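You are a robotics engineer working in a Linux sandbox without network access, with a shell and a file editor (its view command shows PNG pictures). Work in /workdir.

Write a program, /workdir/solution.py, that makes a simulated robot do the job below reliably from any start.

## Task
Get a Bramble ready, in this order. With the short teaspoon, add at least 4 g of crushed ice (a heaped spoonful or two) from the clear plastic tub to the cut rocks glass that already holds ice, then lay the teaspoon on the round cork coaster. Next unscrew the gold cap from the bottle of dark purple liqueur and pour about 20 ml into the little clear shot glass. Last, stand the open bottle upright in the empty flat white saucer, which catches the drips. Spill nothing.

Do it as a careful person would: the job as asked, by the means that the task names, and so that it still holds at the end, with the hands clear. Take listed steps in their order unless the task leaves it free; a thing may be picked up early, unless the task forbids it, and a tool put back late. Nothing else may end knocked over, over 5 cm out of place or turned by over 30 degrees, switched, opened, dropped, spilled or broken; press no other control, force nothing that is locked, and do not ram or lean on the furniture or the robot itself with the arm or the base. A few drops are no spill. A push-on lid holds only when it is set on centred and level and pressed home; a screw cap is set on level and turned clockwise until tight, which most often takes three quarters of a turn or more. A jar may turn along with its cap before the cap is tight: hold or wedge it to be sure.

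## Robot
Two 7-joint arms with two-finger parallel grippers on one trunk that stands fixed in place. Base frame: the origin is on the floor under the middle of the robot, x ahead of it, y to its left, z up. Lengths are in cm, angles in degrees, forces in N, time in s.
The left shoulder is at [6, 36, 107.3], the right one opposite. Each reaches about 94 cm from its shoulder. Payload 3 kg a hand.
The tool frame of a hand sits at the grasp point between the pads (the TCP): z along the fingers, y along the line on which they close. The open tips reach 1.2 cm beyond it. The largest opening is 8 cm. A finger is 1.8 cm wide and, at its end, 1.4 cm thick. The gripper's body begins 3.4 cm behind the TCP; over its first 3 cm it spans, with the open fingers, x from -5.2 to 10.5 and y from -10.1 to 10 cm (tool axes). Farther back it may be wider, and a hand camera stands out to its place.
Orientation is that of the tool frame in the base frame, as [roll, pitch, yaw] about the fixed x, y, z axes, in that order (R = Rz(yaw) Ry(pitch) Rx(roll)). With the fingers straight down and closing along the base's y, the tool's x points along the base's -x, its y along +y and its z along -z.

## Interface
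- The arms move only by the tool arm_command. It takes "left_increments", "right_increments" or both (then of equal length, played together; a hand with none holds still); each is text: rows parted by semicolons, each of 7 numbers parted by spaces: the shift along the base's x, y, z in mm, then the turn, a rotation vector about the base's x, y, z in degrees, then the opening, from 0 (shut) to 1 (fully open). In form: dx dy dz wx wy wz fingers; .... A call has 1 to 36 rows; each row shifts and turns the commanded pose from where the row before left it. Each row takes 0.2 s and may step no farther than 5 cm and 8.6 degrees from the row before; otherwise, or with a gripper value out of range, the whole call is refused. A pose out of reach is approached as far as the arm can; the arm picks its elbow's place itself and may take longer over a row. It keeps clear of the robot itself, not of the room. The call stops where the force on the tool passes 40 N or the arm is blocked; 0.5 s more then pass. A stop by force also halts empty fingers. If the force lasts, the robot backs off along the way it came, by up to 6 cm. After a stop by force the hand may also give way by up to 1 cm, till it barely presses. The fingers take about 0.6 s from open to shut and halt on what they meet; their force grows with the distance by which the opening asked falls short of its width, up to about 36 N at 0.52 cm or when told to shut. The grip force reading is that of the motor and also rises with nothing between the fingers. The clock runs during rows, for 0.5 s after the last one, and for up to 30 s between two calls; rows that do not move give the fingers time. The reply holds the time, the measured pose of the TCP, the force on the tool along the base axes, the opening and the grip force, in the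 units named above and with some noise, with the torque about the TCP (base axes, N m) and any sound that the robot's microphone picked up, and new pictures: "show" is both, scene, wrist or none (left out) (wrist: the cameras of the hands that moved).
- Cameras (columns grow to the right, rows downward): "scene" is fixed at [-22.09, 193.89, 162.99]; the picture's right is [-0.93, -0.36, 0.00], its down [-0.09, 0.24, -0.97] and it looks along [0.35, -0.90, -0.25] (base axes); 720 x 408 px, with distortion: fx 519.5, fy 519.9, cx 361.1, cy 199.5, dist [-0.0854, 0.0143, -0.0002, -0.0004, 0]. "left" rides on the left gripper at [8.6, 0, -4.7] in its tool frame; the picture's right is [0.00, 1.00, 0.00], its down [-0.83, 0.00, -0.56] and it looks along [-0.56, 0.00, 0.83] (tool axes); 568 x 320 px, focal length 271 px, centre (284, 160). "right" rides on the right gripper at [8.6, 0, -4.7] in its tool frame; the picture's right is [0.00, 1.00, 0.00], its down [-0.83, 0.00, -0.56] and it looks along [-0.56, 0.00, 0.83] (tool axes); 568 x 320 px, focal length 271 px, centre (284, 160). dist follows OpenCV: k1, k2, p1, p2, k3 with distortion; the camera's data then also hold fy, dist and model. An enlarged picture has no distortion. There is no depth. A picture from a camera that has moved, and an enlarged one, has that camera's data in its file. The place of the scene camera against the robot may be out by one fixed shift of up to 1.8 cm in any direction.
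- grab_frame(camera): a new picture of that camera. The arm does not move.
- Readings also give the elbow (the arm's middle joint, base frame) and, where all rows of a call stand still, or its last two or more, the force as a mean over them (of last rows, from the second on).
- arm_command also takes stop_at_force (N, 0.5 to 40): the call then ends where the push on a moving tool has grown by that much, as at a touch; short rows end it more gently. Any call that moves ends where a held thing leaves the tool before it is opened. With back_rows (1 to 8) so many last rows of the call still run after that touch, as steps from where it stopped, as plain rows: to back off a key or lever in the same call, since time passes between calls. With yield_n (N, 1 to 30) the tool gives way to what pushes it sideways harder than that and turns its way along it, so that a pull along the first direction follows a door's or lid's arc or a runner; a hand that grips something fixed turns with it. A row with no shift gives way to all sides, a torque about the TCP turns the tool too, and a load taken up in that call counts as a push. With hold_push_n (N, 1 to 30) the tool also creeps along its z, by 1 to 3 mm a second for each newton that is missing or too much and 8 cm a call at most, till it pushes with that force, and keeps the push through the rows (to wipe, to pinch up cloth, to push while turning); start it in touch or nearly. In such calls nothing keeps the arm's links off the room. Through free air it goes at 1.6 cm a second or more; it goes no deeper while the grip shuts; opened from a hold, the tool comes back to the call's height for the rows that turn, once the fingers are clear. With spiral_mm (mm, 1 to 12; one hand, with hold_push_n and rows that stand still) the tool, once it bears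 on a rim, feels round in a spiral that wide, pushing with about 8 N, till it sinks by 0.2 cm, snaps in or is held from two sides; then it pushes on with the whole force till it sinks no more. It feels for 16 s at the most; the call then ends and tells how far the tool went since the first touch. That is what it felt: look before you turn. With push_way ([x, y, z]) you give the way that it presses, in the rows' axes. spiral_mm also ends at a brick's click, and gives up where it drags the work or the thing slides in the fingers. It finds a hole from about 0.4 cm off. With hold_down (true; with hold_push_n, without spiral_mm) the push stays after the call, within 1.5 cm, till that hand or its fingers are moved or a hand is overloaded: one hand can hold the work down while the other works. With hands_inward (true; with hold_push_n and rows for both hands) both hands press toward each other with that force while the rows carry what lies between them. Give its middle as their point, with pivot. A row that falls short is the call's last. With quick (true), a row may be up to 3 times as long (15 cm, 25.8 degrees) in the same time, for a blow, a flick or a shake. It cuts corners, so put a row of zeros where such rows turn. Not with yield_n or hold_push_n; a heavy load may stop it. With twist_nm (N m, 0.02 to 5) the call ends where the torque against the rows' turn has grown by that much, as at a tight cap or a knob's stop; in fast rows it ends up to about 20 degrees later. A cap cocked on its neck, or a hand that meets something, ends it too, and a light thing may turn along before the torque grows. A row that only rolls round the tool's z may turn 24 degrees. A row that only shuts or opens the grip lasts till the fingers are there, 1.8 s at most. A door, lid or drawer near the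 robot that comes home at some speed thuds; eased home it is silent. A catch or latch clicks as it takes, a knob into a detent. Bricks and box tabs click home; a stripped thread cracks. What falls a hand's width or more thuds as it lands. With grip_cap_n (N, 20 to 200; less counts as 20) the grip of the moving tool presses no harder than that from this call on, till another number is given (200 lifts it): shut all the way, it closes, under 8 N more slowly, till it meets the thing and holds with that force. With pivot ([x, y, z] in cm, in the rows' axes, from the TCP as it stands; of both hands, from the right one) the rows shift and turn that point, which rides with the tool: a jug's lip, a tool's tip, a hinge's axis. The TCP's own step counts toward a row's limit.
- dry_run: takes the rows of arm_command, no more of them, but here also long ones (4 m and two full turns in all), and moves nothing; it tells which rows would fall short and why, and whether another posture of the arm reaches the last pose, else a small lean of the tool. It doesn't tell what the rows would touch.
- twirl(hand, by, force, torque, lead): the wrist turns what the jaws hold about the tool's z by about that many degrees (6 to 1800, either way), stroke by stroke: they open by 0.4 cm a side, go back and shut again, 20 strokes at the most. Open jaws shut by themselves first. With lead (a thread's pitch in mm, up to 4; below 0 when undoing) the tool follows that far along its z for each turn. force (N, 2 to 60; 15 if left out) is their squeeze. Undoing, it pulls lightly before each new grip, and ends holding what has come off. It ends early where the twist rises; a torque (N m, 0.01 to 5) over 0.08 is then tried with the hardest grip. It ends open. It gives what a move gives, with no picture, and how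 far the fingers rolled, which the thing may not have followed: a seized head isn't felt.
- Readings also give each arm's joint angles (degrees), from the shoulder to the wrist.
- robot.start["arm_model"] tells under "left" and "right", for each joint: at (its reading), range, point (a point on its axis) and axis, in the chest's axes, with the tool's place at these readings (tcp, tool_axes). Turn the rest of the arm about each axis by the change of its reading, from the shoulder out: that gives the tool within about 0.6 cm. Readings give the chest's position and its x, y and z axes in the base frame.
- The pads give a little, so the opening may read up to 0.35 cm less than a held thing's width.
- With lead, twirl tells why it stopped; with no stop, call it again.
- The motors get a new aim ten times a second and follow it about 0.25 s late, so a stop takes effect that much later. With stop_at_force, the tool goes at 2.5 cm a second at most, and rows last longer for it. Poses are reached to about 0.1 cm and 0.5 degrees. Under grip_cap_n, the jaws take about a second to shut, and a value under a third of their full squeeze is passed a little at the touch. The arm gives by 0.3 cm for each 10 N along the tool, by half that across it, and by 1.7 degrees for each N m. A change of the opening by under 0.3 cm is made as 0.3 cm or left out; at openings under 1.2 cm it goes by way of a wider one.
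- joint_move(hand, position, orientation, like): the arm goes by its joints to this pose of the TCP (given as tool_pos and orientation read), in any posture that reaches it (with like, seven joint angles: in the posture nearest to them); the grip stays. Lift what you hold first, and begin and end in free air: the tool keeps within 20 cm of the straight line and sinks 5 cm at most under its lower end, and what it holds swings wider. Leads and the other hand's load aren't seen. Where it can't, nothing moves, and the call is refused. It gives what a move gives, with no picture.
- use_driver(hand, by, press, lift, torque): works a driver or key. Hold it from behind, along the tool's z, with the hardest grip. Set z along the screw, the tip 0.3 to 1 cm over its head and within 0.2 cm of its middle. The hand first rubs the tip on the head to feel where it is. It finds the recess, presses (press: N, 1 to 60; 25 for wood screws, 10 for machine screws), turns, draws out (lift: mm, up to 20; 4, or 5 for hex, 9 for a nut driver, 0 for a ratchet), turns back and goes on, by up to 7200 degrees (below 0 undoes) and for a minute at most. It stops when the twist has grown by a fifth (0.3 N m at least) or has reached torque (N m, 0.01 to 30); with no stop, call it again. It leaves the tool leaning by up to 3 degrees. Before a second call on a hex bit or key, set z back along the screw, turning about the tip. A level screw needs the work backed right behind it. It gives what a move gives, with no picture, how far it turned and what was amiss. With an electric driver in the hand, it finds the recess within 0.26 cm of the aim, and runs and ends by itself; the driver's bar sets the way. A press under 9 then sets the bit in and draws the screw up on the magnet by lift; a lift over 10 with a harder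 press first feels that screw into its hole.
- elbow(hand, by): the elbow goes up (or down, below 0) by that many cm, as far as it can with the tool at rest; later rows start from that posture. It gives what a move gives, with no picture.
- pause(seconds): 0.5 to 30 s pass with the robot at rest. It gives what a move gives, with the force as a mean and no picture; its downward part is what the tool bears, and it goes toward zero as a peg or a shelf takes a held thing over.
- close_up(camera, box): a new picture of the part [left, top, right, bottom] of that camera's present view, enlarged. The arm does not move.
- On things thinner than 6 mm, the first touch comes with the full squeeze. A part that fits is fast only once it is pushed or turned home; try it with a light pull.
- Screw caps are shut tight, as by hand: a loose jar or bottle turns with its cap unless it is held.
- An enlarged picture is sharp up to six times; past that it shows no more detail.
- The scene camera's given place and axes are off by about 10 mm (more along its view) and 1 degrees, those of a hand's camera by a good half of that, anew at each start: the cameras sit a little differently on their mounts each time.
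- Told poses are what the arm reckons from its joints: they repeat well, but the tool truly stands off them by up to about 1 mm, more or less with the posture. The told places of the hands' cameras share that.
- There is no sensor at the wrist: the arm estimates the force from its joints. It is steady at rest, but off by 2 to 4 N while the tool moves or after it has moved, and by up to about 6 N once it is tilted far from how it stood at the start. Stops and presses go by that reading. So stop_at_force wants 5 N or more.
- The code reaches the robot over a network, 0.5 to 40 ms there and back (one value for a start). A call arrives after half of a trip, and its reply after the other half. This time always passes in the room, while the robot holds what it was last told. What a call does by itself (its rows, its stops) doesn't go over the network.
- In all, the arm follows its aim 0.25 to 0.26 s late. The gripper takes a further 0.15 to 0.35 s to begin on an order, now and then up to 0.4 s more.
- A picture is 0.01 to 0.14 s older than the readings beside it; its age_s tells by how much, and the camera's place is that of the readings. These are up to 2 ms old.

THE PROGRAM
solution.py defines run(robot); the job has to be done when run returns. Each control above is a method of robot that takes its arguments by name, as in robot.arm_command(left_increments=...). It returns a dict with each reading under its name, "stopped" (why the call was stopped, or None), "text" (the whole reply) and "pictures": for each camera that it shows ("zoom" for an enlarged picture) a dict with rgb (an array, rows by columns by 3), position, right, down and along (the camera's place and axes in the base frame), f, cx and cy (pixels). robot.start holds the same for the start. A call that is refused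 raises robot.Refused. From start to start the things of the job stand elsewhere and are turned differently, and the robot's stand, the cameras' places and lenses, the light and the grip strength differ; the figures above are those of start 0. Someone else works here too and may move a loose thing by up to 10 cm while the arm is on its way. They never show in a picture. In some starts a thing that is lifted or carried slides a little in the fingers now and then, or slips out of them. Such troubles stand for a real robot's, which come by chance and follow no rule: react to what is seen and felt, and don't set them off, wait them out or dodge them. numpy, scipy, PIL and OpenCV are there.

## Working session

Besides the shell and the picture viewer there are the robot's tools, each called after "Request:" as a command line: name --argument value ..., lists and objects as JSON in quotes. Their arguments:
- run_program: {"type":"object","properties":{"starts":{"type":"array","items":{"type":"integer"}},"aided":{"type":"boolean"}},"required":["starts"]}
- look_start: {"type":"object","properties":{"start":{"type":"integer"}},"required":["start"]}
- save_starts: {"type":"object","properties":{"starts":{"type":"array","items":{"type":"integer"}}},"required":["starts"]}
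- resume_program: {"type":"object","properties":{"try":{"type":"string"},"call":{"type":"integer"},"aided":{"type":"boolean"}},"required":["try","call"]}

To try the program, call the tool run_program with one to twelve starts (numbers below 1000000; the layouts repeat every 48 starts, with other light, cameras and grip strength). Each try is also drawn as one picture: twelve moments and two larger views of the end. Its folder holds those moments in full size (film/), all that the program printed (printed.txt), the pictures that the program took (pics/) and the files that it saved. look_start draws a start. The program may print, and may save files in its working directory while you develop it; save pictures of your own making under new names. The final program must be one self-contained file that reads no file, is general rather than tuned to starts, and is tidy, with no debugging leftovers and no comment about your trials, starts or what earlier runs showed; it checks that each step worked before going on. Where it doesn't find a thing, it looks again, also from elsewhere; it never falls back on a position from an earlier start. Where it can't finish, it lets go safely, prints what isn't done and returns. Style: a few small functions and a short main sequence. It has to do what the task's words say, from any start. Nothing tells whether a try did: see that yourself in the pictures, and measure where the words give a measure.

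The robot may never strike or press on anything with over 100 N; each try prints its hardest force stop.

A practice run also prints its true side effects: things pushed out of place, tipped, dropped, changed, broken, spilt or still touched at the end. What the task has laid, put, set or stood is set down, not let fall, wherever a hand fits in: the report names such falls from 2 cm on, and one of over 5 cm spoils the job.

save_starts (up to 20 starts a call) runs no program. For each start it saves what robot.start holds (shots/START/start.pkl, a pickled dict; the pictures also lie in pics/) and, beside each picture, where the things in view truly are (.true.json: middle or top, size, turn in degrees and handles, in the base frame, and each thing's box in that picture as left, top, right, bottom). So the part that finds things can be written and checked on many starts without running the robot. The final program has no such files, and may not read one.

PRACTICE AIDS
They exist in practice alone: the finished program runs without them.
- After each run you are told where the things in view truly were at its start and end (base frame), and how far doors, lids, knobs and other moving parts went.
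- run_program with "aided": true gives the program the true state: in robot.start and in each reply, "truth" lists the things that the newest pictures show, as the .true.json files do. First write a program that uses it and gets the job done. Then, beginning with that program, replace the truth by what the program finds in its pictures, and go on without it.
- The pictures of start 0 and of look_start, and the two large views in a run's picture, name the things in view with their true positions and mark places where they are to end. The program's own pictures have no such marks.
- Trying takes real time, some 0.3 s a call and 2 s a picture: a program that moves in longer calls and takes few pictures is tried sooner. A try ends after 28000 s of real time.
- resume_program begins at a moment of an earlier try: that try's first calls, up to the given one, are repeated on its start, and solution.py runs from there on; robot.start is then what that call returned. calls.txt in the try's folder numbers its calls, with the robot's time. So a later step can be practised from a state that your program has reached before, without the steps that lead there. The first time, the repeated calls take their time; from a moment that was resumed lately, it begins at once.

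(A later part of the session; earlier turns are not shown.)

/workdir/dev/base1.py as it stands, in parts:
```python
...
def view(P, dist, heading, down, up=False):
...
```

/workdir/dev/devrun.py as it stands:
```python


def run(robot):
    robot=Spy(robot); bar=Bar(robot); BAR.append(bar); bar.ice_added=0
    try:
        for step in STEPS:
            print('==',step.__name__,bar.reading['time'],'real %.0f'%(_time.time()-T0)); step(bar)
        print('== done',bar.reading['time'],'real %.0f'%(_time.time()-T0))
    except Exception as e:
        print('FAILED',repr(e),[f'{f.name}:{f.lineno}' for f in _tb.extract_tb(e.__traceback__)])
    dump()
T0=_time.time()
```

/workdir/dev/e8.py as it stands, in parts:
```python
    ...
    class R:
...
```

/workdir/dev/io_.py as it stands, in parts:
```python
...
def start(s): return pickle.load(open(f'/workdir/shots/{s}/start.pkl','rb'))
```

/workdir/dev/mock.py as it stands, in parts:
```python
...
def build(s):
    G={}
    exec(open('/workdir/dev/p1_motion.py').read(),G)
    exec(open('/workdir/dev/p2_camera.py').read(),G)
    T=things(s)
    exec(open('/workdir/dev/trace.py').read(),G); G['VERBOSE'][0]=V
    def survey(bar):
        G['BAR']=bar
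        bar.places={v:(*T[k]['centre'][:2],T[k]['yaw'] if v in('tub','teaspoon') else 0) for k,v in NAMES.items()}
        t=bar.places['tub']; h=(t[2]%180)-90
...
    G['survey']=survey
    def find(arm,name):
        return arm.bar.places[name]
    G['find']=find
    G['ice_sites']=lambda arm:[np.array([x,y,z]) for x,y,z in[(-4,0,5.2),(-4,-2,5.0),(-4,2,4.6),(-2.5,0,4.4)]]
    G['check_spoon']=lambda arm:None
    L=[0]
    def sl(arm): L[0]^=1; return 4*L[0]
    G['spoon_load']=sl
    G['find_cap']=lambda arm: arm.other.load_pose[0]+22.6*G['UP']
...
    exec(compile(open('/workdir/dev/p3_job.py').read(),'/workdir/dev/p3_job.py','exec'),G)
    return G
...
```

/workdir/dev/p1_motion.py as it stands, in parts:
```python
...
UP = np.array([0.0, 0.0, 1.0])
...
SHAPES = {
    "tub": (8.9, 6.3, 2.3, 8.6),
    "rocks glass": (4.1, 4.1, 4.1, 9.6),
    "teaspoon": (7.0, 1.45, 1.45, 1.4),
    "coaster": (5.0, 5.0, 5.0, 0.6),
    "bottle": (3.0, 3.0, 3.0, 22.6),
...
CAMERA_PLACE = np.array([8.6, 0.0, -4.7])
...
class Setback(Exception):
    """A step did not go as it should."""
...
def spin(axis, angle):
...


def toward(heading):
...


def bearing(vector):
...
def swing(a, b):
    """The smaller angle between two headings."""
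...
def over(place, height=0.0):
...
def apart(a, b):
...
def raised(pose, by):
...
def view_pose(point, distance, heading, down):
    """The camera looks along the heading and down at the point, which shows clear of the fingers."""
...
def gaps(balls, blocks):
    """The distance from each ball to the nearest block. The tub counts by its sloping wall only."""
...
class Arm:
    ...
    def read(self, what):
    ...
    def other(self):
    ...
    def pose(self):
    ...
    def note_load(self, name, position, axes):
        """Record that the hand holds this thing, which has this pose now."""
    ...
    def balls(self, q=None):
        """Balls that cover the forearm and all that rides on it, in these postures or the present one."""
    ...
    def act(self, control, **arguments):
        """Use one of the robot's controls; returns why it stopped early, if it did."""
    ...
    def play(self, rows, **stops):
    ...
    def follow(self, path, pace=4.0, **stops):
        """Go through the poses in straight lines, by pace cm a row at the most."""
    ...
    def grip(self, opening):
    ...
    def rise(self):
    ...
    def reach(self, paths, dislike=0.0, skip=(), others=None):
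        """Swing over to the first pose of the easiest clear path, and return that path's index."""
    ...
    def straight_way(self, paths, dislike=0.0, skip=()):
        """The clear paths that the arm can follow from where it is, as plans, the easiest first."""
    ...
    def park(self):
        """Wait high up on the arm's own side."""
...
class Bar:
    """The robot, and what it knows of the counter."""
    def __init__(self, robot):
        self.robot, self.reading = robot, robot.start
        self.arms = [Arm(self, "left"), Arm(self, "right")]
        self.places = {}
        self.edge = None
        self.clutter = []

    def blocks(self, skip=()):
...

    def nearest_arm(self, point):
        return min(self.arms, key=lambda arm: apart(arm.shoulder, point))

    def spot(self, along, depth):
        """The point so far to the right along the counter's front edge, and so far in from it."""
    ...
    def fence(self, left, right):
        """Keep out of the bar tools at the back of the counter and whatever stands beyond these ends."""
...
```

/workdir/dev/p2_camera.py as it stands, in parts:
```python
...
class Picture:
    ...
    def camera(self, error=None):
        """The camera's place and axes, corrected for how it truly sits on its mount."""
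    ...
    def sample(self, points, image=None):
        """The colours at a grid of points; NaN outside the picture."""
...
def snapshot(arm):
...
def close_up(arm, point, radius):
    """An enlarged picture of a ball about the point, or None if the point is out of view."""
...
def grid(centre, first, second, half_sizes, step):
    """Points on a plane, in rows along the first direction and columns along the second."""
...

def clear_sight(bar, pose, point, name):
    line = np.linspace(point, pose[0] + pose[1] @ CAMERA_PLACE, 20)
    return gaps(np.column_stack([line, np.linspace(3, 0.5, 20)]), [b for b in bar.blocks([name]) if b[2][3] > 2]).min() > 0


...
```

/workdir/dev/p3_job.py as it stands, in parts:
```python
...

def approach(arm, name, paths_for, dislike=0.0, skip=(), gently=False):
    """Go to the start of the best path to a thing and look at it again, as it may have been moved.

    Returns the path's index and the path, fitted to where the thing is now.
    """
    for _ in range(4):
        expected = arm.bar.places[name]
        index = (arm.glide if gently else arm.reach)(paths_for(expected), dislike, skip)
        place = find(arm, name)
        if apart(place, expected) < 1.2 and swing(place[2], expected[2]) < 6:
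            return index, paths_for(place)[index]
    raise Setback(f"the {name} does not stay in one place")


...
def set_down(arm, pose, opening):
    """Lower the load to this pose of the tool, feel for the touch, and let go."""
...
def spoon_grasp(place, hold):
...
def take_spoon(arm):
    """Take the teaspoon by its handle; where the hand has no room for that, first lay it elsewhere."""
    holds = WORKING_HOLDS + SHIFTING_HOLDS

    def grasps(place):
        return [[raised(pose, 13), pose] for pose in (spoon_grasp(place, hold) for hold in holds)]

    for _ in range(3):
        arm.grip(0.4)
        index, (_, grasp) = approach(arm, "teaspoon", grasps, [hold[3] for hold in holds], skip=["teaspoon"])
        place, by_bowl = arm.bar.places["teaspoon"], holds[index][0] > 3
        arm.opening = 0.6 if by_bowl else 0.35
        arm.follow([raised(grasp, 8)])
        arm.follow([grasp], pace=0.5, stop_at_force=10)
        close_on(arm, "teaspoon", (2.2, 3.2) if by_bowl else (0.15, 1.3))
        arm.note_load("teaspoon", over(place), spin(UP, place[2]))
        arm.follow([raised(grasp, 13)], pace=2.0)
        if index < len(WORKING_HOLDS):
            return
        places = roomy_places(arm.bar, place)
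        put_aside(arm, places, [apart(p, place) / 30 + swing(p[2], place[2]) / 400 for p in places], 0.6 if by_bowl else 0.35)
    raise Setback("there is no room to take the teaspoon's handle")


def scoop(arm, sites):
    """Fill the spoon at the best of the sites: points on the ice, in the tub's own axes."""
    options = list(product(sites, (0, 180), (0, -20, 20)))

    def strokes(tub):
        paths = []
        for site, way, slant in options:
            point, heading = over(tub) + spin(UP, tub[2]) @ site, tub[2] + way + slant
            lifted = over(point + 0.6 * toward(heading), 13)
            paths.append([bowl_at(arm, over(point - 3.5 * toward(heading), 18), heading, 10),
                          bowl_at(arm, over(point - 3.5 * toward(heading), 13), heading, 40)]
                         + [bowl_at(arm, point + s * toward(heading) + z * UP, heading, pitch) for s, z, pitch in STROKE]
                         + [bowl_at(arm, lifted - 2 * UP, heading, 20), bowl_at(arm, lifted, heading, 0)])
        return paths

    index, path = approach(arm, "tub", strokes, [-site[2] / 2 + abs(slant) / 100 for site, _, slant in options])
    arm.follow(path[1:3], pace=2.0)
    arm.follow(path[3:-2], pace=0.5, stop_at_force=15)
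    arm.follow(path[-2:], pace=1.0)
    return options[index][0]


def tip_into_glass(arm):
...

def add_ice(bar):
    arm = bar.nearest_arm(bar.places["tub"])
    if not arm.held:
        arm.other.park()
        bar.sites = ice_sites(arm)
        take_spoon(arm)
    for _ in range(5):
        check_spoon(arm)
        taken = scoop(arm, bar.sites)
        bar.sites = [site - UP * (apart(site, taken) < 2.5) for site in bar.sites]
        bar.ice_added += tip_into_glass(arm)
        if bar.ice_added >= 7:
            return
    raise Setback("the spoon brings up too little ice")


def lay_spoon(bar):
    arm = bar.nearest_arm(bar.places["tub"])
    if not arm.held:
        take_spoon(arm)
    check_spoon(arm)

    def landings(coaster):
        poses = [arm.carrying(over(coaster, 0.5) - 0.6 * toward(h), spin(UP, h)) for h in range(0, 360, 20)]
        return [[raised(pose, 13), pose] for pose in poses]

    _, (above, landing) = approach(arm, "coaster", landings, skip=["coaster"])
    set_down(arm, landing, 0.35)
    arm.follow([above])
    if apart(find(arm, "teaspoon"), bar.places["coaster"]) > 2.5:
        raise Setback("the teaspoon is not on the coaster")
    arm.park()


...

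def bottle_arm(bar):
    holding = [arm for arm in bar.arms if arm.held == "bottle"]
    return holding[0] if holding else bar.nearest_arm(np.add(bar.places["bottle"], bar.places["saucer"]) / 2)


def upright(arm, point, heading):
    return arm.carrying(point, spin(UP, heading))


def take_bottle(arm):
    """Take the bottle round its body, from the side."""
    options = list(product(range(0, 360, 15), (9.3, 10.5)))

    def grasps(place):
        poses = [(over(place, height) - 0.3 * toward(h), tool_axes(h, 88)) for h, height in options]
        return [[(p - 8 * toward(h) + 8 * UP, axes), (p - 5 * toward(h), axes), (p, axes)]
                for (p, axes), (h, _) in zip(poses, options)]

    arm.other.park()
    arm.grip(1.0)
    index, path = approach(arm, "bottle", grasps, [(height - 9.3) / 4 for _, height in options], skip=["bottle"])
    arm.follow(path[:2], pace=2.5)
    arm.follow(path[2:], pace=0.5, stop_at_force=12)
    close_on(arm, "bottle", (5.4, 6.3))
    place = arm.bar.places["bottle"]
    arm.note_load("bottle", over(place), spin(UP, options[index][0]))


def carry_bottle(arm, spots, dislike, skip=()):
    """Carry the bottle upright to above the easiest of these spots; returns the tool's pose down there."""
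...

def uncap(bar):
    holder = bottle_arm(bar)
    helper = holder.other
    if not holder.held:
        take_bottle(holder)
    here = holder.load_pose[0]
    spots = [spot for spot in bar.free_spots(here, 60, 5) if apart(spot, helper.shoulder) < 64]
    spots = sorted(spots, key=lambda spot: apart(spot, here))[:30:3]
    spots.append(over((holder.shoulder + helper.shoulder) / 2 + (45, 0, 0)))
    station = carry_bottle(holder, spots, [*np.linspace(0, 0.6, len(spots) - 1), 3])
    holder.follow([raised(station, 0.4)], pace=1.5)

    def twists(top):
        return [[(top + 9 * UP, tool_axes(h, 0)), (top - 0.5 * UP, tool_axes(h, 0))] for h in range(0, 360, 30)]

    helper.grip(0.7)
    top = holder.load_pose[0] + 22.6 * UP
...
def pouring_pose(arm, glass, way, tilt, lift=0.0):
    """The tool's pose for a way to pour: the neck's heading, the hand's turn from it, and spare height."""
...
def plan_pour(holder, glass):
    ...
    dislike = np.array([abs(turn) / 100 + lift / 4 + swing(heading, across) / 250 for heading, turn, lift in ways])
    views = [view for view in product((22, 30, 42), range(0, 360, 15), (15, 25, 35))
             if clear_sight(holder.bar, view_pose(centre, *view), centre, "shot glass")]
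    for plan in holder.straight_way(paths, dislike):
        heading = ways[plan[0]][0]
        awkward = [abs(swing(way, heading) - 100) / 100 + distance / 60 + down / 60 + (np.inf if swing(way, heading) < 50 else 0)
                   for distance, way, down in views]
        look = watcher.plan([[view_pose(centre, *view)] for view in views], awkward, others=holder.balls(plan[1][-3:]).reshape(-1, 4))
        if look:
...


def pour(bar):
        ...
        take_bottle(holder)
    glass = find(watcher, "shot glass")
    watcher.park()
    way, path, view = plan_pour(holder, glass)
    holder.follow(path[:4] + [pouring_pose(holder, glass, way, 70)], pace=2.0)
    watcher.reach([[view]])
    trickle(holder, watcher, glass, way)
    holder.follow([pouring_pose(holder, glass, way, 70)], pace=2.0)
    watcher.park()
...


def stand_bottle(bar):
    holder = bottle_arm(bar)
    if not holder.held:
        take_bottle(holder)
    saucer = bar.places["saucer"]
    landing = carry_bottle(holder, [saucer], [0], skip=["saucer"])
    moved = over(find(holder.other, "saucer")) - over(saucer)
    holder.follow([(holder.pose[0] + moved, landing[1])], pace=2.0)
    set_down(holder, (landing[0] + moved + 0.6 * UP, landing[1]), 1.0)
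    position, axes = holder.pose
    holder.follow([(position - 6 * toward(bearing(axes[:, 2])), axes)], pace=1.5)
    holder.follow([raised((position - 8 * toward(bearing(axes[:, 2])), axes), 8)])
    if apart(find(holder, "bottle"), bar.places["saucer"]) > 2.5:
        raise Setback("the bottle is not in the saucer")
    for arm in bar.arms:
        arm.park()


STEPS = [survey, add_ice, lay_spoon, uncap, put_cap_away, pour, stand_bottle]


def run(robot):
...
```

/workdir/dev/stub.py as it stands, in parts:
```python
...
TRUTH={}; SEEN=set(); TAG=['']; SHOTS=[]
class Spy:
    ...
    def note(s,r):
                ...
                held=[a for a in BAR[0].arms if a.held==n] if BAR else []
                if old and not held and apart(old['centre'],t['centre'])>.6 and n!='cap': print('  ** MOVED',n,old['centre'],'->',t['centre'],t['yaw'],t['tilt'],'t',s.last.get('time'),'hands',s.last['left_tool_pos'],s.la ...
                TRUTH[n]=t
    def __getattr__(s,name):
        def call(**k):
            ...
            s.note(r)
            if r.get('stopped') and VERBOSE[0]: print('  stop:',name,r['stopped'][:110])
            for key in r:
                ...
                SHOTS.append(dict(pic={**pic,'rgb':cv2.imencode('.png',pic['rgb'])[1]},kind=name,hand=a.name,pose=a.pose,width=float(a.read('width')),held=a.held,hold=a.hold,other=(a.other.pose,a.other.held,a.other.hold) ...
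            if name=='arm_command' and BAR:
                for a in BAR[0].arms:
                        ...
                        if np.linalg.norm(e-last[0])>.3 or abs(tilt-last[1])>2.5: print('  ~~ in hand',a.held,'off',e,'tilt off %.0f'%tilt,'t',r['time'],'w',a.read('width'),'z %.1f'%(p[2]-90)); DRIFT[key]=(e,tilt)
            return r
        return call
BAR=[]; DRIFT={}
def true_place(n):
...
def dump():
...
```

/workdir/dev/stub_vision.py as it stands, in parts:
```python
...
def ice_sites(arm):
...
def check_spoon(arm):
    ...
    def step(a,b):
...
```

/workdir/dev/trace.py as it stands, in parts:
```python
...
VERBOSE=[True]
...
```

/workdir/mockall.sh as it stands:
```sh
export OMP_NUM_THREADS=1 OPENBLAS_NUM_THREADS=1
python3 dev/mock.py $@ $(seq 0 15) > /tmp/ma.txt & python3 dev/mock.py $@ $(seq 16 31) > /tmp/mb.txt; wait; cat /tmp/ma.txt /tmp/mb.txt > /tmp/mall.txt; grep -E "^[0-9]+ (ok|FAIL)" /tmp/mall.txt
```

View /workdir/v/a.png

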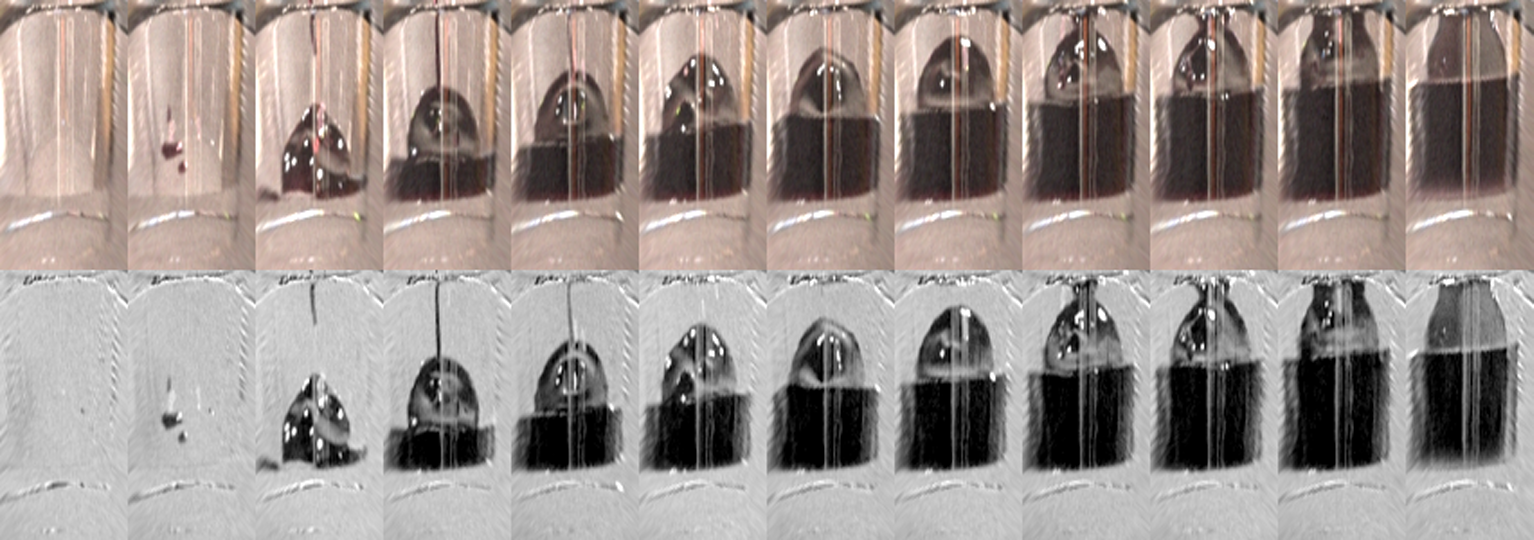

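```bash
cd /workdir && python3 - <<'E'
import re
p=open('dev/p2_camera.py').read()
old=p[p.index('def clear_sight'):]
new='''def clear_sight(arm, pose, point, name, others=None):
    """Whether neither a thing nor the other arm hides the point from the camera at this pose of the tool."""
    line = np.column_stack([np.linspace(point, pose[0] + pose[1] @ CAMERA_PLACE, 20), np.linspace(3, 0.5, 20)])
    others = arm.other.balls()[0] if others is None else others
    tall = [block for block in arm.bar.blocks([name]) if block[2][3] > 2]
    return gaps(line, tall).min() > 0 and (cdist(line[:, :3], others[:, :3]) - others[:, 3] - line[:, 3:]).min() > 0


def look_at(arm, point, name, distances=(28, 38, 52), downs=(70, 50, 35), avoid=None):
    """Bring the camera to where it has a free view of the point, and not along the heading to avoid."""
    views = [view for view in product(distances, range(0, 360, 30), downs) if clear_sight(arm, view_pose(point, *view), point, name)]
    dislike = [distance / 25 - down / 70 + (avoid is not None and swing(heading, avoid) < 50) for distance, heading, down in views]
    return views[arm.reach([[view_pose(point, *view)] for view in views], dislike)][1]
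'''
open('dev/p2_camera.py','w').write(p.replace(old,new))
p=open('dev/p1_motion.py').read()
p=p.replace('''        self.edge = None
        self.clutter = []
''','''        self.edge, self.clutter = None, []
        self.ice_sites, self.ice_added, self.uncapped, self.poured = [], 0.0, False, 0.0
''')
p=p.replace('''    def nearest_arm(self, point):
        return min(self.arms, key=lambda arm: apart(arm.shoulder, point))
''','''    def arm_for(self, name, point):
        """The arm that holds the thing, else the one nearer to the point."""
        return min(self.arms, key=lambda arm: (arm.held != name, apart(arm.shoulder, point)))
''')
open('dev/p1_motion.py','w').write(p)

p=open('dev/p3_job.py').read()
def sub(a,b):
    global p
    assert a in p,a
    p=p.replace(a,b)
def fn(name,new):
    global p
    i=p.index(f'def {name}('); m=re.search(r'\n\n\n',p[i:]); j=i+m.start() if m else len(p)
    p=p[:i]+new.strip('\n')+p[j:]
fn('approach','''
def approach(arm, name, paths_for, dislike=0.0, skip=(), looks=1, gently=False):
    """Follow the best path to a thing through its first poses and look from each, as it may be moved.

    Returns the path's index and the path, fitted to where the thing is now.
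    """
    confirmed = False
    for _ in range(5):
        expected = arm.bar.places[name]
        index = (arm.glide if gently else arm.reach)(paths_for(expected), dislike, skip)
        path = paths_for(expected)[index]
        for stage in range(looks):
            if stage:
                arm.follow([path[stage]], pace=2.0)
            seen, place = glance(arm, name), arm.bar.places[name]
            if not (seen or confirmed) or apart(place, expected) > 1.2 or swing(place[2], expected[2]) > 6:
                break
            path = paths_for(place)[index]
        else:
            return index, path
        if stage:
            arm.follow(path[stage - 1::-1], pace=2.0)
        confirmed = not seen and apart(find(arm.bar, name), expected) < 1.2
    raise Setback(f"the {name} does not stay in one place")
''')
sub('''        return [[raised(pose, 13), pose] for pose in (spoon_grasp(place, hold) for hold in holds)]''','''        return [[raised(pose, 13), raised(pose, 5), pose] for pose in (spoon_grasp(place, hold) for hold in holds)]''')
sub('''        arm.grip(0.4)
        index, (_, grasp) = approach(arm, "teaspoon", grasps, [hold[3] for hold in holds], skip=["teaspoon"])''','''        arm.grip(0.6)
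        index, (*_, grasp) = approach(arm, "teaspoon", grasps, [hold[3] for hold in holds], skip=["teaspoon"], looks=2)''')
sub('''        arm.opening = 0.6 if by_bowl else 0.35
        arm.follow([raised(grasp, 8)])
''','''        arm.grip(0.6 if by_bowl else 0.35)
''')
sub('''        arm.follow([raised(grasp, 13)], pace=2.0)
        if index''','''        arm.follow([raised(grasp, 13)], pace=2.0)
        check_spoon(arm)
        if index''')
sub('''[-site[2] / 2 + abs(slant) / 100 for site, _, slant in options])
    arm.follow(path[1:3], pace=2.0)''','''[-site[2] / 2 + abs(slant) / 100 for site, _, slant in options], looks=2)
    arm.follow(path[2:3], pace=2.0)''')
fn('add_ice','''
def add_ice(bar):
    arm = bar.arm_for("teaspoon", bar.places["tub"])
    if not arm.held:
        arm.other.park()
        bar.ice_sites = ice_sites(arm)
        take_spoon(arm)
    for _ in range(5):
        taken = scoop(arm, bar.ice_sites)
        bar.ice_sites = [site - UP * (apart(site, taken) < 2.5) for site in bar.ice_sites]
        bar.ice_added += tip_into_glass(arm)
        if bar.ice_added >= 7:
            return
        check_spoon(arm)
    raise Setback("the spoon brings up too little ice")
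''')
sub('''    arm = bar.nearest_arm(bar.places["tub"])
    if not arm.held:
        take_spoon(arm)''','''    arm = bar.arm_for("teaspoon", bar.places["tub"])
    if not arm.held:
        take_spoon(arm)''')
sub('''        return [[raised(pose, 13), pose] for pose in poses]

    _, (above, landing) = approach(arm, "coaster", landings, skip=["coaster"])''','''        return [[raised(pose, 13), raised(pose, 4), pose] for pose in poses]

    _, (above, _, landing) = approach(arm, "coaster", landings, skip=["coaster"], looks=2)''')
sub('''    if apart(find(arm, "teaspoon"), bar.places["coaster"]) > 2.5:''','''    if apart(find(bar, "teaspoon", arm), find(bar, "coaster", arm)) > 2.5:''')
fn('bottle_arm','''
def bottle_arm(bar):
    """The arm that holds the bottle; it takes the bottle first if it has to."""
    arm = bar.arm_for("bottle", np.add(bar.places.get("bottle", 0), bar.places["saucer"]) / 2)
    if not arm.held:
        take_bottle(arm)
    return arm
''')
sub('''        return [[(p - 8 * toward(h) + 8 * UP, axes), (p - 5 * toward(h), axes), (p, axes)]
''','''        return [[(p - back * toward(h) + up * UP, axes) for back, up in ((9, 9), (7, 4), (5, 0), (2.5, 0), (0, 0))]
''')
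sub('''for _, height in options], skip=["bottle"])
    arm.follow(path[:2], pace=2.5)
    arm.follow(path[2:], pace=0.5, stop_at_force=12)''','''for _, height in options], skip=["bottle"], looks=4)
    arm.follow(path[-1:], pace=0.5, stop_at_force=12)''')
sub('''    arm.note_load("bottle", over(place), spin(UP, options[index][0]))''','''    arm.note_load("bottle", over(place), spin(UP, options[index][0]))
    check_bottle(arm)''')
sub('''    if not holder.held:
        take_bottle(holder)
''','')
sub('''    holder.follow([raised(station, 0.4)], pace=1.5)
''','''    holder.follow([raised(station, 0.4)], pace=1.5)
    check_bottle(holder)
''')
sub('''def uncap(bar):
    holder''','''def uncap(bar):
    if bar.uncapped:
        return
    holder''')
sub('''    views = [view for view in product((22, 30, 42), range(0, 360, 15), (15, 25, 35))
             if clear_sight(holder.bar, view_pose(centre, *view), centre, "shot glass")]
    for plan in holder.straight_way(paths, dislike):
        heading = ways[plan[0]][0]
''','''    for plan in holder.straight_way(paths, dislike):
        heading, others = ways[plan[0]][0], holder.balls(plan[1][-3:]).reshape(-1, 4)
        views = [view for view in product((22, 30, 42), range(0, 360, 15), (15, 25, 35))
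                 if swing(view[1], heading) > 50 and clear_sight(watcher, view_pose(centre, *view), centre, "shot glass", others[:6])]
''')
sub('''        awkward = [abs(swing(way, heading) - 100) / 100 + distance / 60 + down / 60 + (np.inf if swing(way, heading) < 50 else 0)
                   for distance, way, down in views]
        look = watcher.plan([[view_pose(centre, *view)] for view in views], awkward, others=holder.balls(plan[1][-3:]).reshape(-1, 4))''','''        awkward = [abs(swing(way, heading) - 100) / 100 + distance / 60 + down / 60 for distance, way, down in views]
        look = watcher.plan([[view_pose(centre, *view)] for view in views], awkward, others=others)''')
sub('''    glass = find(watcher, "shot glass")
''','''    glass = find(bar, "shot glass")
''')
sub('''    watcher.reach([[view]])
''','''    watcher.reach([[view]])
    check_bottle(holder)
''')
fn('stand_bottle','''
def stand_bottle(bar):
    holder = bottle_arm(bar)
    for _ in range(4):
        saucer = bar.places["saucer"]
        landing = carry_bottle(holder, [saucer], [0], skip=["saucer"])
        moved = over(find(bar, "saucer")) - over(saucer)
        if np.linalg.norm(moved) < 1.5:
            break
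        holder.other.park()
    check_bottle(holder)
    holder.follow([(holder.pose[0] + moved, landing[1])], pace=2.0)
    set_down(holder, (landing[0] + moved + 0.6 * UP, landing[1]), 1.0)
    position, axes = holder.pose
    holder.follow([(position - 6 * toward(bearing(axes[:, 2])), axes)], pace=1.5)
    holder.follow([raised((position - 8 * toward(bearing(axes[:, 2])), axes), 8)])
    if apart(find(bar, "bottle", holder), find(bar, "saucer", holder.other)) > 2.5:
        raise Setback("the bottle is not in the saucer")
    for arm in bar.arms:
        arm.park()
''')
i=p.index('STEPS =')
p=p[:i]+'''# ---------------------------------------------------------------- the job

def recover(bar):
    """After a setback: clear the empty hands away, and look for whatever has slipped out of them."""
    lost = []
    for arm in bar.arms:
        if arm.held and arm.read("width") < 0.15:
            position, axes = arm.load_pose
            bar.places[arm.held] = (position[0], position[1], bearing(axes[:, 0]))
            lost.append(arm.held)
            arm.held = None
        if not arm.held:
            arm.rise()
    for name in lost:
        find(bar, name)


def persist(bar, step):
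    """Try a step a few times; returns whether it was done."""
    for attempt in range(4):
        try:
            if attempt:
                recover(bar)
            step(bar)
            return True
        except Setback as setback:
            print(f"Setback: {setback}.")
    return False


STEPS = [survey, add_ice, lay_spoon, uncap, put_cap_away, pour, stand_bottle]
'''
open('dev/p3_job.py','w').write(p)

v=open('dev/stub_vision.py').read()
p=v
fn('survey','''
def survey(bar):
    t=true_place('tub'); h=(t[2]%180)-90
    bar.places={'tub':t}; bar.edge=(*(over(t)-24*toward(h))[:2],h); bar.fence(-40,82)
    bar.clutter.append(('unknown',(*bar.spot(0,20)[:2],h),(20,200,0,23)))
    for arm,views in zip(bar.arms,(((28,-35),(10,0),(-8,35)),((28,35),(48,0),(68,-35)))):
        for along,turn in views:
            TAG[0]='survey'
            options=list(product((0,-15,15),(42,54,68),(62,50,40)))
            try:
                arm.reach([[view_pose(bar.spot(along,14),d,h+turn+e,down)] for e,d,down in options],[abs(e)/30+d/25-down/30 for e,d,down in options]); snapshot(arm)
            except Setback as e: print('no view',along,e)
        arm.park()
    bar.clutter.pop()
    bar.places={n:true_place(n) for n in TRUTH if n!='cap'}; print(bar.places)

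''')
p=p[:p.index('def find(')] if 'def find(' in p else p
open('/tmp/head.py','w').write(p)
E
cat /tmp/head.py | head -30; grep -n "def " dev/mock.py
```

```text
def survey(bar):
    t=true_place('tub'); h=(t[2]%180)-90
    bar.places={'tub':t}; bar.edge=(*(over(t)-24*toward(h))[:2],h); bar.fence(-40,82)
    bar.clutter.append(('unknown',(*bar.spot(0,20)[:2],h),(20,200,0,23)))
    for arm,views in zip(bar.arms,(((28,-35),(10,0),(-8,35)),((28,35),(48,0),(68,-35)))):
        for along,turn in views:
            TAG[0]='survey'
            options=list(product((0,-15,15),(42,54,68),(62,50,40)))
            try:
                arm.reach([[view_pose(bar.spot(along,14),d,h+turn+e,down)] for e,d,down in options],[abs(e)/30+d/25-down/30 for e,d,down in options]); snapshot(arm)
            except Setback as e: print('no view',along,e)
        arm.park()
    bar.clutter.pop()
    bar.places={n:true_place(n) for n in TRUTH if n!='cap'}; print(bar.places)7:def build(s):
13:    def survey(bar):
19:    def find(arm,name):
25:    def sl(arm): L[0]^=1; return 4*L[0]
33:    def __init__(s,k,G):
36:    def set(s,h,q):
39:    def arm_command(s,left_increments=None,right_increments=None,**kw):
53:    def dry_run(s,left_increments=None,right_increments=None):
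64:    def joint_move(s,hand,position,orientation,like):
66:    def pause(s,seconds): return s.r
67:    def twirl(s,hand,**kw): s.r=dict(s.r); s.r[hand+'_width']=2.98; s.r['time']+=33; return s.r
```

```bash
cd /workdir && cat dev/mock.py
```

```text
"""kinematic mock: python3 dev/mock.py starts..."""
import sys,time,traceback; sys.path.insert(0,'/workdir/dev')
import numpy as np
from scipy.spatial.transform import Rotation
from io_ import things,start
NAMES={'teaspoon':'teaspoon','ice tub':'tub','cut rocks glass':'rocks glass','spare coaster':'coaster','blackberry liqueur bottle':'bottle','shot glass':'shot glass','lemon slice dish':'saucer'}
def build(s):
    G={}
    exec(open('/workdir/dev/p1_motion.py').read(),G)
    exec(open('/workdir/dev/p2_camera.py').read(),G)
    T=things(s)
    exec(open('/workdir/dev/trace.py').read(),G); G['VERBOSE'][0]=V
    def survey(bar):
        G['BAR']=bar
        bar.places={v:(*T[k]['centre'][:2],T[k]['yaw'] if v in('tub','teaspoon') else 0) for k,v in NAMES.items()}
        t=bar.places['tub']; h=(t[2]%180)-90
        bar.edge=(*(G['over'](t)-24*G['toward'](h))[:2],h); bar.fence(-40,82 if s!=21 else 78)
    G['survey']=survey
    def find(arm,name):
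        return arm.bar.places[name]
    G['find']=find
    G['ice_sites']=lambda arm:[np.array([x,y,z]) for x,y,z in[(-4,0,5.2),(-4,-2,5.0),(-4,2,4.6),(-2.5,0,4.4)]]
    G['check_spoon']=lambda arm:None
    L=[0]
    def sl(arm): L[0]^=1; return 4*L[0]
    G['spoon_load']=sl
    G['find_cap']=lambda arm: arm.other.load_pose[0]+22.6*G['UP']
    G['trickle']=lambda holder,watcher,glass,way: (print('   way',way,holder.read('joint angles').round(),watcher.read('joint angles').round()) if V else 0, holder.follow([G['pouring_pose'](holder,glass,way,90)]))
    exec(compile(open('/workdir/dev/p3_job.py').read(),'/workdir/dev/p3_job.py','exec'),G)
    return G
class Robot:
    class Refused(Exception): pass
    def __init__(s,k,G):
        s.start=start(k); s.G=G; s.r={a:b for a,b in s.start.items() if a!='pictures'}; s.r['stopped']=None
        s.L={h:G['Linkage'](s.start,h) for h in('left','right')}
    def set(s,h,q):
        p,R,_,_=s.L[h].forward(q[None]); s.r=dict(s.r)
        s.r[h+'_joint angles']=q; s.r[h+'_tool_pos']=p[0]; s.r[h+'_orientation']=Rotation.from_matrix(R[0]).as_euler('xyz',degrees=True)
    def arm_command(s,left_increments=None,right_increments=None,**kw):
        h='left' if left_increments else 'right'
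        rows=np.array([[float(v) for v in r.split()] for r in (left_increments or right_increments).split(';')])
        p=np.array(s.r[h+'_tool_pos']); R=Rotation.from_euler('xyz',s.r[h+'_orientation'],degrees=True).as_matrix(); q=np.array(s.r[h+'_joint angles'])[None]
        for r in rows:
            assert np.linalg.norm(r[:3])<=50 and np.linalg.norm(r[3:6])<=8.6
            p=p+r[:3]/10; R=Rotation.from_rotvec(r[3:6],degrees=True).as_matrix()@R
            q,ok=s.L[h].solve(q,p[None],R[None],3,7)
        s.set(h,q[0]); o=rows[-1][6]; w=s.r[h+'_width']
        if o>0: s.r[h+'_width']=8*o
        elif w>7.9: s.r[h+'_width']=5.8
        elif abs(w-4.8)<.01: s.r[h+'_width']=2.7
        elif abs(w-2.8)<.01: s.r[h+'_width']=.6
        s.r['time']+=.5+.2*len(rows); return s.r
    def dry_run(s,left_increments=None,right_increments=None):
        h='left' if left_increments else 'right'
        rows=np.array([[float(v) for v in r.split()] for r in (left_increments or right_increments).split(';')])
        p=np.array(s.r[h+'_tool_pos']); R=Rotation.from_euler('xyz',s.r[h+'_orientation'],degrees=True).as_matrix(); q=np.array(s.r[h+'_joint angles'])[None]
        for k,r in enumerate(rows):
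            n=int(max(np.linalg.norm(r[:3])/25,np.linalg.norm(r[3:6])/6))+1
            for _ in range(n):
                p=p+r[:3]/10/n; R=Rotation.from_rotvec(r[3:6]/n,degrees=True).as_matrix()@R
                q,ok=s.L[h].solve(q,p[None],R[None],3,7)
                if not ok[0]: return {h+' hand would fall short':'row %d'%k,'text':'row %d'%k}
        return {}
    def joint_move(s,hand,position,orientation,like):
        s.set(hand,np.array(like)); s.r['time']+=2.5; return s.r
    def pause(s,seconds): return s.r
    def twirl(s,hand,**kw): s.r=dict(s.r); s.r[hand+'_width']=2.98; s.r['time']+=33; return s.r
V='-v' in sys.argv
if __name__=='__main__':
    import io,contextlib
    for k in [int(a) for a in sys.argv[1:] if a!='-v']:
        G=build(k); r=Robot(k,G); t=time.time(); buf=io.StringIO()
        try:
            with contextlib.redirect_stdout(sys.stdout if V else buf): G['run'](r)
            print(k,'ok',round(r.r['time']),'cpu %.0f'%(time.time()-t),flush=True)
        except Exception as e:
            tb=traceback.extract_tb(e.__traceback__)
            print(k,'FAIL',repr(e),[f'{f.name}:{f.lineno}' for f in tb[2:]],flush=True)
```

```bash
cd /workdir && cp /tmp/head.py dev/stub_vision.py && cat >> dev/stub_vision.py <<'E'

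def glance(arm,name):
    TAG[0]='glance '+name; snapshot(arm)
    if name not in SEEN: print('  not seen',name); return False
    arm.bar.places[name]=true_place(name); return True
def find(bar,name,arm=None):
    if arm and glance(arm,name): return bar.places[name]
    point,heading=over(bar.places[name],SHAPES[name][3]/2),None
    free=sorted((a for a in bar.arms if not a.held),key=lambda a:apart(a.shoulder,point))
    for arm,distances in zip(free*3,[(28,38,52),(45,60),(35,50)]):
        with suppress(Setback):
            heading=look_at(arm,point,name,distances,avoid=heading)
            if glance(arm,name): return bar.places[name]
    raise Setback(f"the {name} is not to be found")
def ice_sites(arm):
    bar=arm.bar; tub=bar.places['tub']; TAG[0]='relief'
    look_at(arm,over(tub,4),'tub',distances=(26,32),downs=(80,70))
    A=close_up(arm,over(tub,5),11); p,R=arm.pose
    arm.follow([(p+5*R[:,1],R)]); B=close_up(arm,over(tub,5),11)
    tub=bar.places['tub']=true_place('tub')
    zs=np.arange(1,8,.2); S=[]
    for z in zs:
        a,b=[np.nan_to_num(P.sample(grid(over(tub,z),toward(tub[2]),toward(tub[2]+90),(8,5.5),.1)).mean(2)) for P in(A,B)]
        a,b=[x-cv2.GaussianBlur(x,(0,0),4) for x in(a,b)]
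        m=lambda x:cv2.GaussianBlur(x,(0,0),7)
        S.append(m(a*b)/np.sqrt(m(a*a)*m(b*b)+1))
    H=zs[np.array(S).argmax(0)]
    print('relief',H[10:-9:10,55])
    H=H-(np.percentile(H[10:-10,15:-15],8)-1.4)
    return [np.array([x,y,np.median(H[80+10*x-10:80+10*x+11,55+10*y-8:55+10*y+9])]) for x in(-4,-3,-2,0,2,3,4) for y in(-2,0,2)]
def drift(arm):
    if arm.held in SEEN:
        t=TRUTH[arm.held]; p,A=arm.load_pose; e=A.T@(np.array(t['centre'])-p-A@[0,0,SHAPES[arm.held][3]/2])
        print('  in hand',arm.held,'off',e,'tilt %.0f (thought %.0f)'%(t['tilt'],np.degrees(np.arccos(min(1,A[2,2])))),'yaw %.0f (%.0f)'%(t['yaw'],bearing(A[:,0])),'w',arm.read('width'),'t',arm.bar.reading['time'])
        return e
def check_spoon(arm):
    TAG[0]='check spoon'; snapshot(arm); e=drift(arm)
    if e is not None and np.linalg.norm(e)>.4: p,A=arm.load_pose; arm.note_load('teaspoon',p+A@e,A)
def check_bottle(arm):
    TAG[0]='check bottle'; snapshot(arm); drift(arm)
_L=[0]
def spoon_load(arm):
    TAG[0]='load'; _L[0]^=1
    if not _L[0]: snapshot(arm); drift(arm)
    return 4*_L[0]
def find_cap(arm):
    TAG[0]='cap'; snapshot(arm); drift(arm.other)
    return np.array(TRUTH['cap']['centre'])+UP
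def trickle(holder,watcher,glass,way):
    TAG[0]='lip'; snapshot(watcher); drift(holder)
    if apart(true_place('shot glass'),glass)>1: raise Setback('glass moved')
    TAG[0]='level'
    holder.follow([pouring_pose(holder,glass,way,80)],pace=1); tilt=80; last=0
    ref=close_up(watcher,over(glass,5),6.5); h=bearing(ref.camera()[0]-over(glass))
    z=np.arange(1,5.5,.04); W=np.array([[over(glass,zz)+(1.8+.108*zz)*toward(h+t) for t in range(-66,67,2)] for zz in z])
    before=ref.sample(W).mean(2)
    def ml():
        r=np.log((close_up(watcher,over(glass,5),6.5).sample(W).mean(2)+5)/(before+5))
        d=np.clip(r[6:]-r[:-6],-.3,.3).mean(1); k=d.argmax(); dep=max(0,z[k+3]-1.55); wet=(r<-.35).mean()
        return wet,d[k],(np.pi*dep*(1.6+.065*dep)**2 if d[k]>.08 and wet>.02 else 0)
    def step(a,b):
        p,q=[pouring_pose(holder,glass,way,t) for t in(a,b)]
        if holder.play([np.r_[10*(q[0]-p[0]),Rotation.from_matrix(q[1]@p[1].T).as_rotvec(degrees=True)]]): raise Setback('stopped')
    log=[]
    for k in range(70):
        wet,d,v=ml()
        if wet>.003: log.append('%.1f:%.2f/%.2f/%.1f'%(tilt,wet,d,v))
        if v+(v-last)*.7>19: break
        d=.5 if wet<.003 else .2 if v-last<1.5 else 0
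        step(tilt,tilt+d); tilt+=d; last=v
    step(tilt,tilt-5); holder.act('pause',seconds=1); print('pour',*log,'final',ml()); drift(holder)
E
python3 - <<'E'
p=open('/workdir/dev/stub.py').read()
i=p.index("            if name=='arm_command' and BAR:"); j=p.index("            return r")
p=p[:i]+p[j:]
p=p.replace("if r.get('stopped') and VERBOSE[0]: print('  stop:',name,r['stopped'][:110])","if r.get('stopped') and 'as much as was asked' not in r['stopped']: print('  stop:',name,r['stopped'][:200],'t',r['time'])")
p=p.replace("'hands',s.last['left_tool_pos'],s.last['right_tool_pos'])","'hands',s.last['left_tool_pos'],s.last['right_tool_pos'],'last picture',SHOTS and (SHOTS[-1]['time'],SHOTS[-1]['pose'][0]))")
open('/workdir/dev/stub.py','w').write(p)
open('/workdir/dev/devrun.py','w').write('''

def run(robot):
    robot=Spy(robot); bar=Bar(robot); BAR.append(bar); VERBOSE[0]=False
    try:
        for step in STEPS:
            print('==',step.__name__,bar.reading['time'],'real %.0f'%(_time.time()-T0))
            if not persist(bar,step): print('GAVE UP'); break
        print('== end',bar.reading['time'],'real %.0f'%(_time.time()-T0))
    except Exception as e:
        print('FAILED',repr(e),[f'{f.name}:{f.lineno}' for f in _tb.extract_tb(e.__traceback__)])
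    dump()
T0=_time.time()
''')
m=open('/workdir/dev/mock.py').read()
m=m.replace('''    def find(arm,name):
        return arm.bar.places[name]
    G['find']=find''','''    G['find']=lambda bar,name,arm=None: bar.places[name]
    G['glance']=lambda arm,name: True
    G['check_bottle']=lambda arm:None''')
m=m.replace("    return G\nclass","    def run(robot):\n        bar=G['Bar'](robot)\n        for st in G['STEPS']: st(bar)\n    G['run']=run\n    return G\nclass")
open('/workdir/dev/mock.py','w').write(m)
E
bash mockall.sh
```

```text
0 ok 207 cpu 11
1 ok 233 cpu 17
2 ok 204 cpu 13
3 ok 232 cpu 15
4 FAIL Setback('the left arm did not get there: it fell short') ['add_ice:167', 'tip_into_glass:154', 'follow:316']
5 ok 206 cpu 12
6 ok 236 cpu 16
7 ok 212 cpu 12
8 ok 218 cpu 12
9 ok 233 cpu 16
10 ok 237 cpu 17
11 ok 210 cpu 12
12 ok 240 cpu 16
13 FAIL Setback('the left arm did not get there: it fell short') ['add_ice:165', 'scoop:133', 'approach:13', 'reach:329', 'rise:325', 'follow:316']
14 ok 203 cpu 10
15 ok 207 cpu 11
16 FAIL Setback('the left arm did not get there: it fell short') ['add_ice:167', 'tip_into_glass:152', 'follow:316']
17 ok 229 cpu 16
18 ok 207 cpu 12
19 ok 205 cpu 13
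20 ok 204 cpu 12
21 FAIL Setback('the left arm did not get there: it fell short') ['add_ice:167', 'tip_into_glass:154', 'follow:316']
22 ok 210 cpu 12
23 ok 205 cpu 11
24 ok 205 cpu 12
25 ok 206 cpu 14
26 ok 230 cpu 17
27 ok 206 cpu 12
28 ok 203 cpu 12
29 ok 207 cpu 12
30 ok 210 cpu 11
31 ok 207 cpu 12
```

```bash
cd /workdir && cat > build_aided.sh <<'E'
cat dev/p1_motion.py dev/p2_camera.py dev/trace.py dev/stub.py dev/stub_vision.py dev/p3_job.py dev/devrun.py > solution.py
E
bash build_aided.sh; python3 -c "import ast;ast.parse(open('solution.py').read())"
```

```text
(no output)
```

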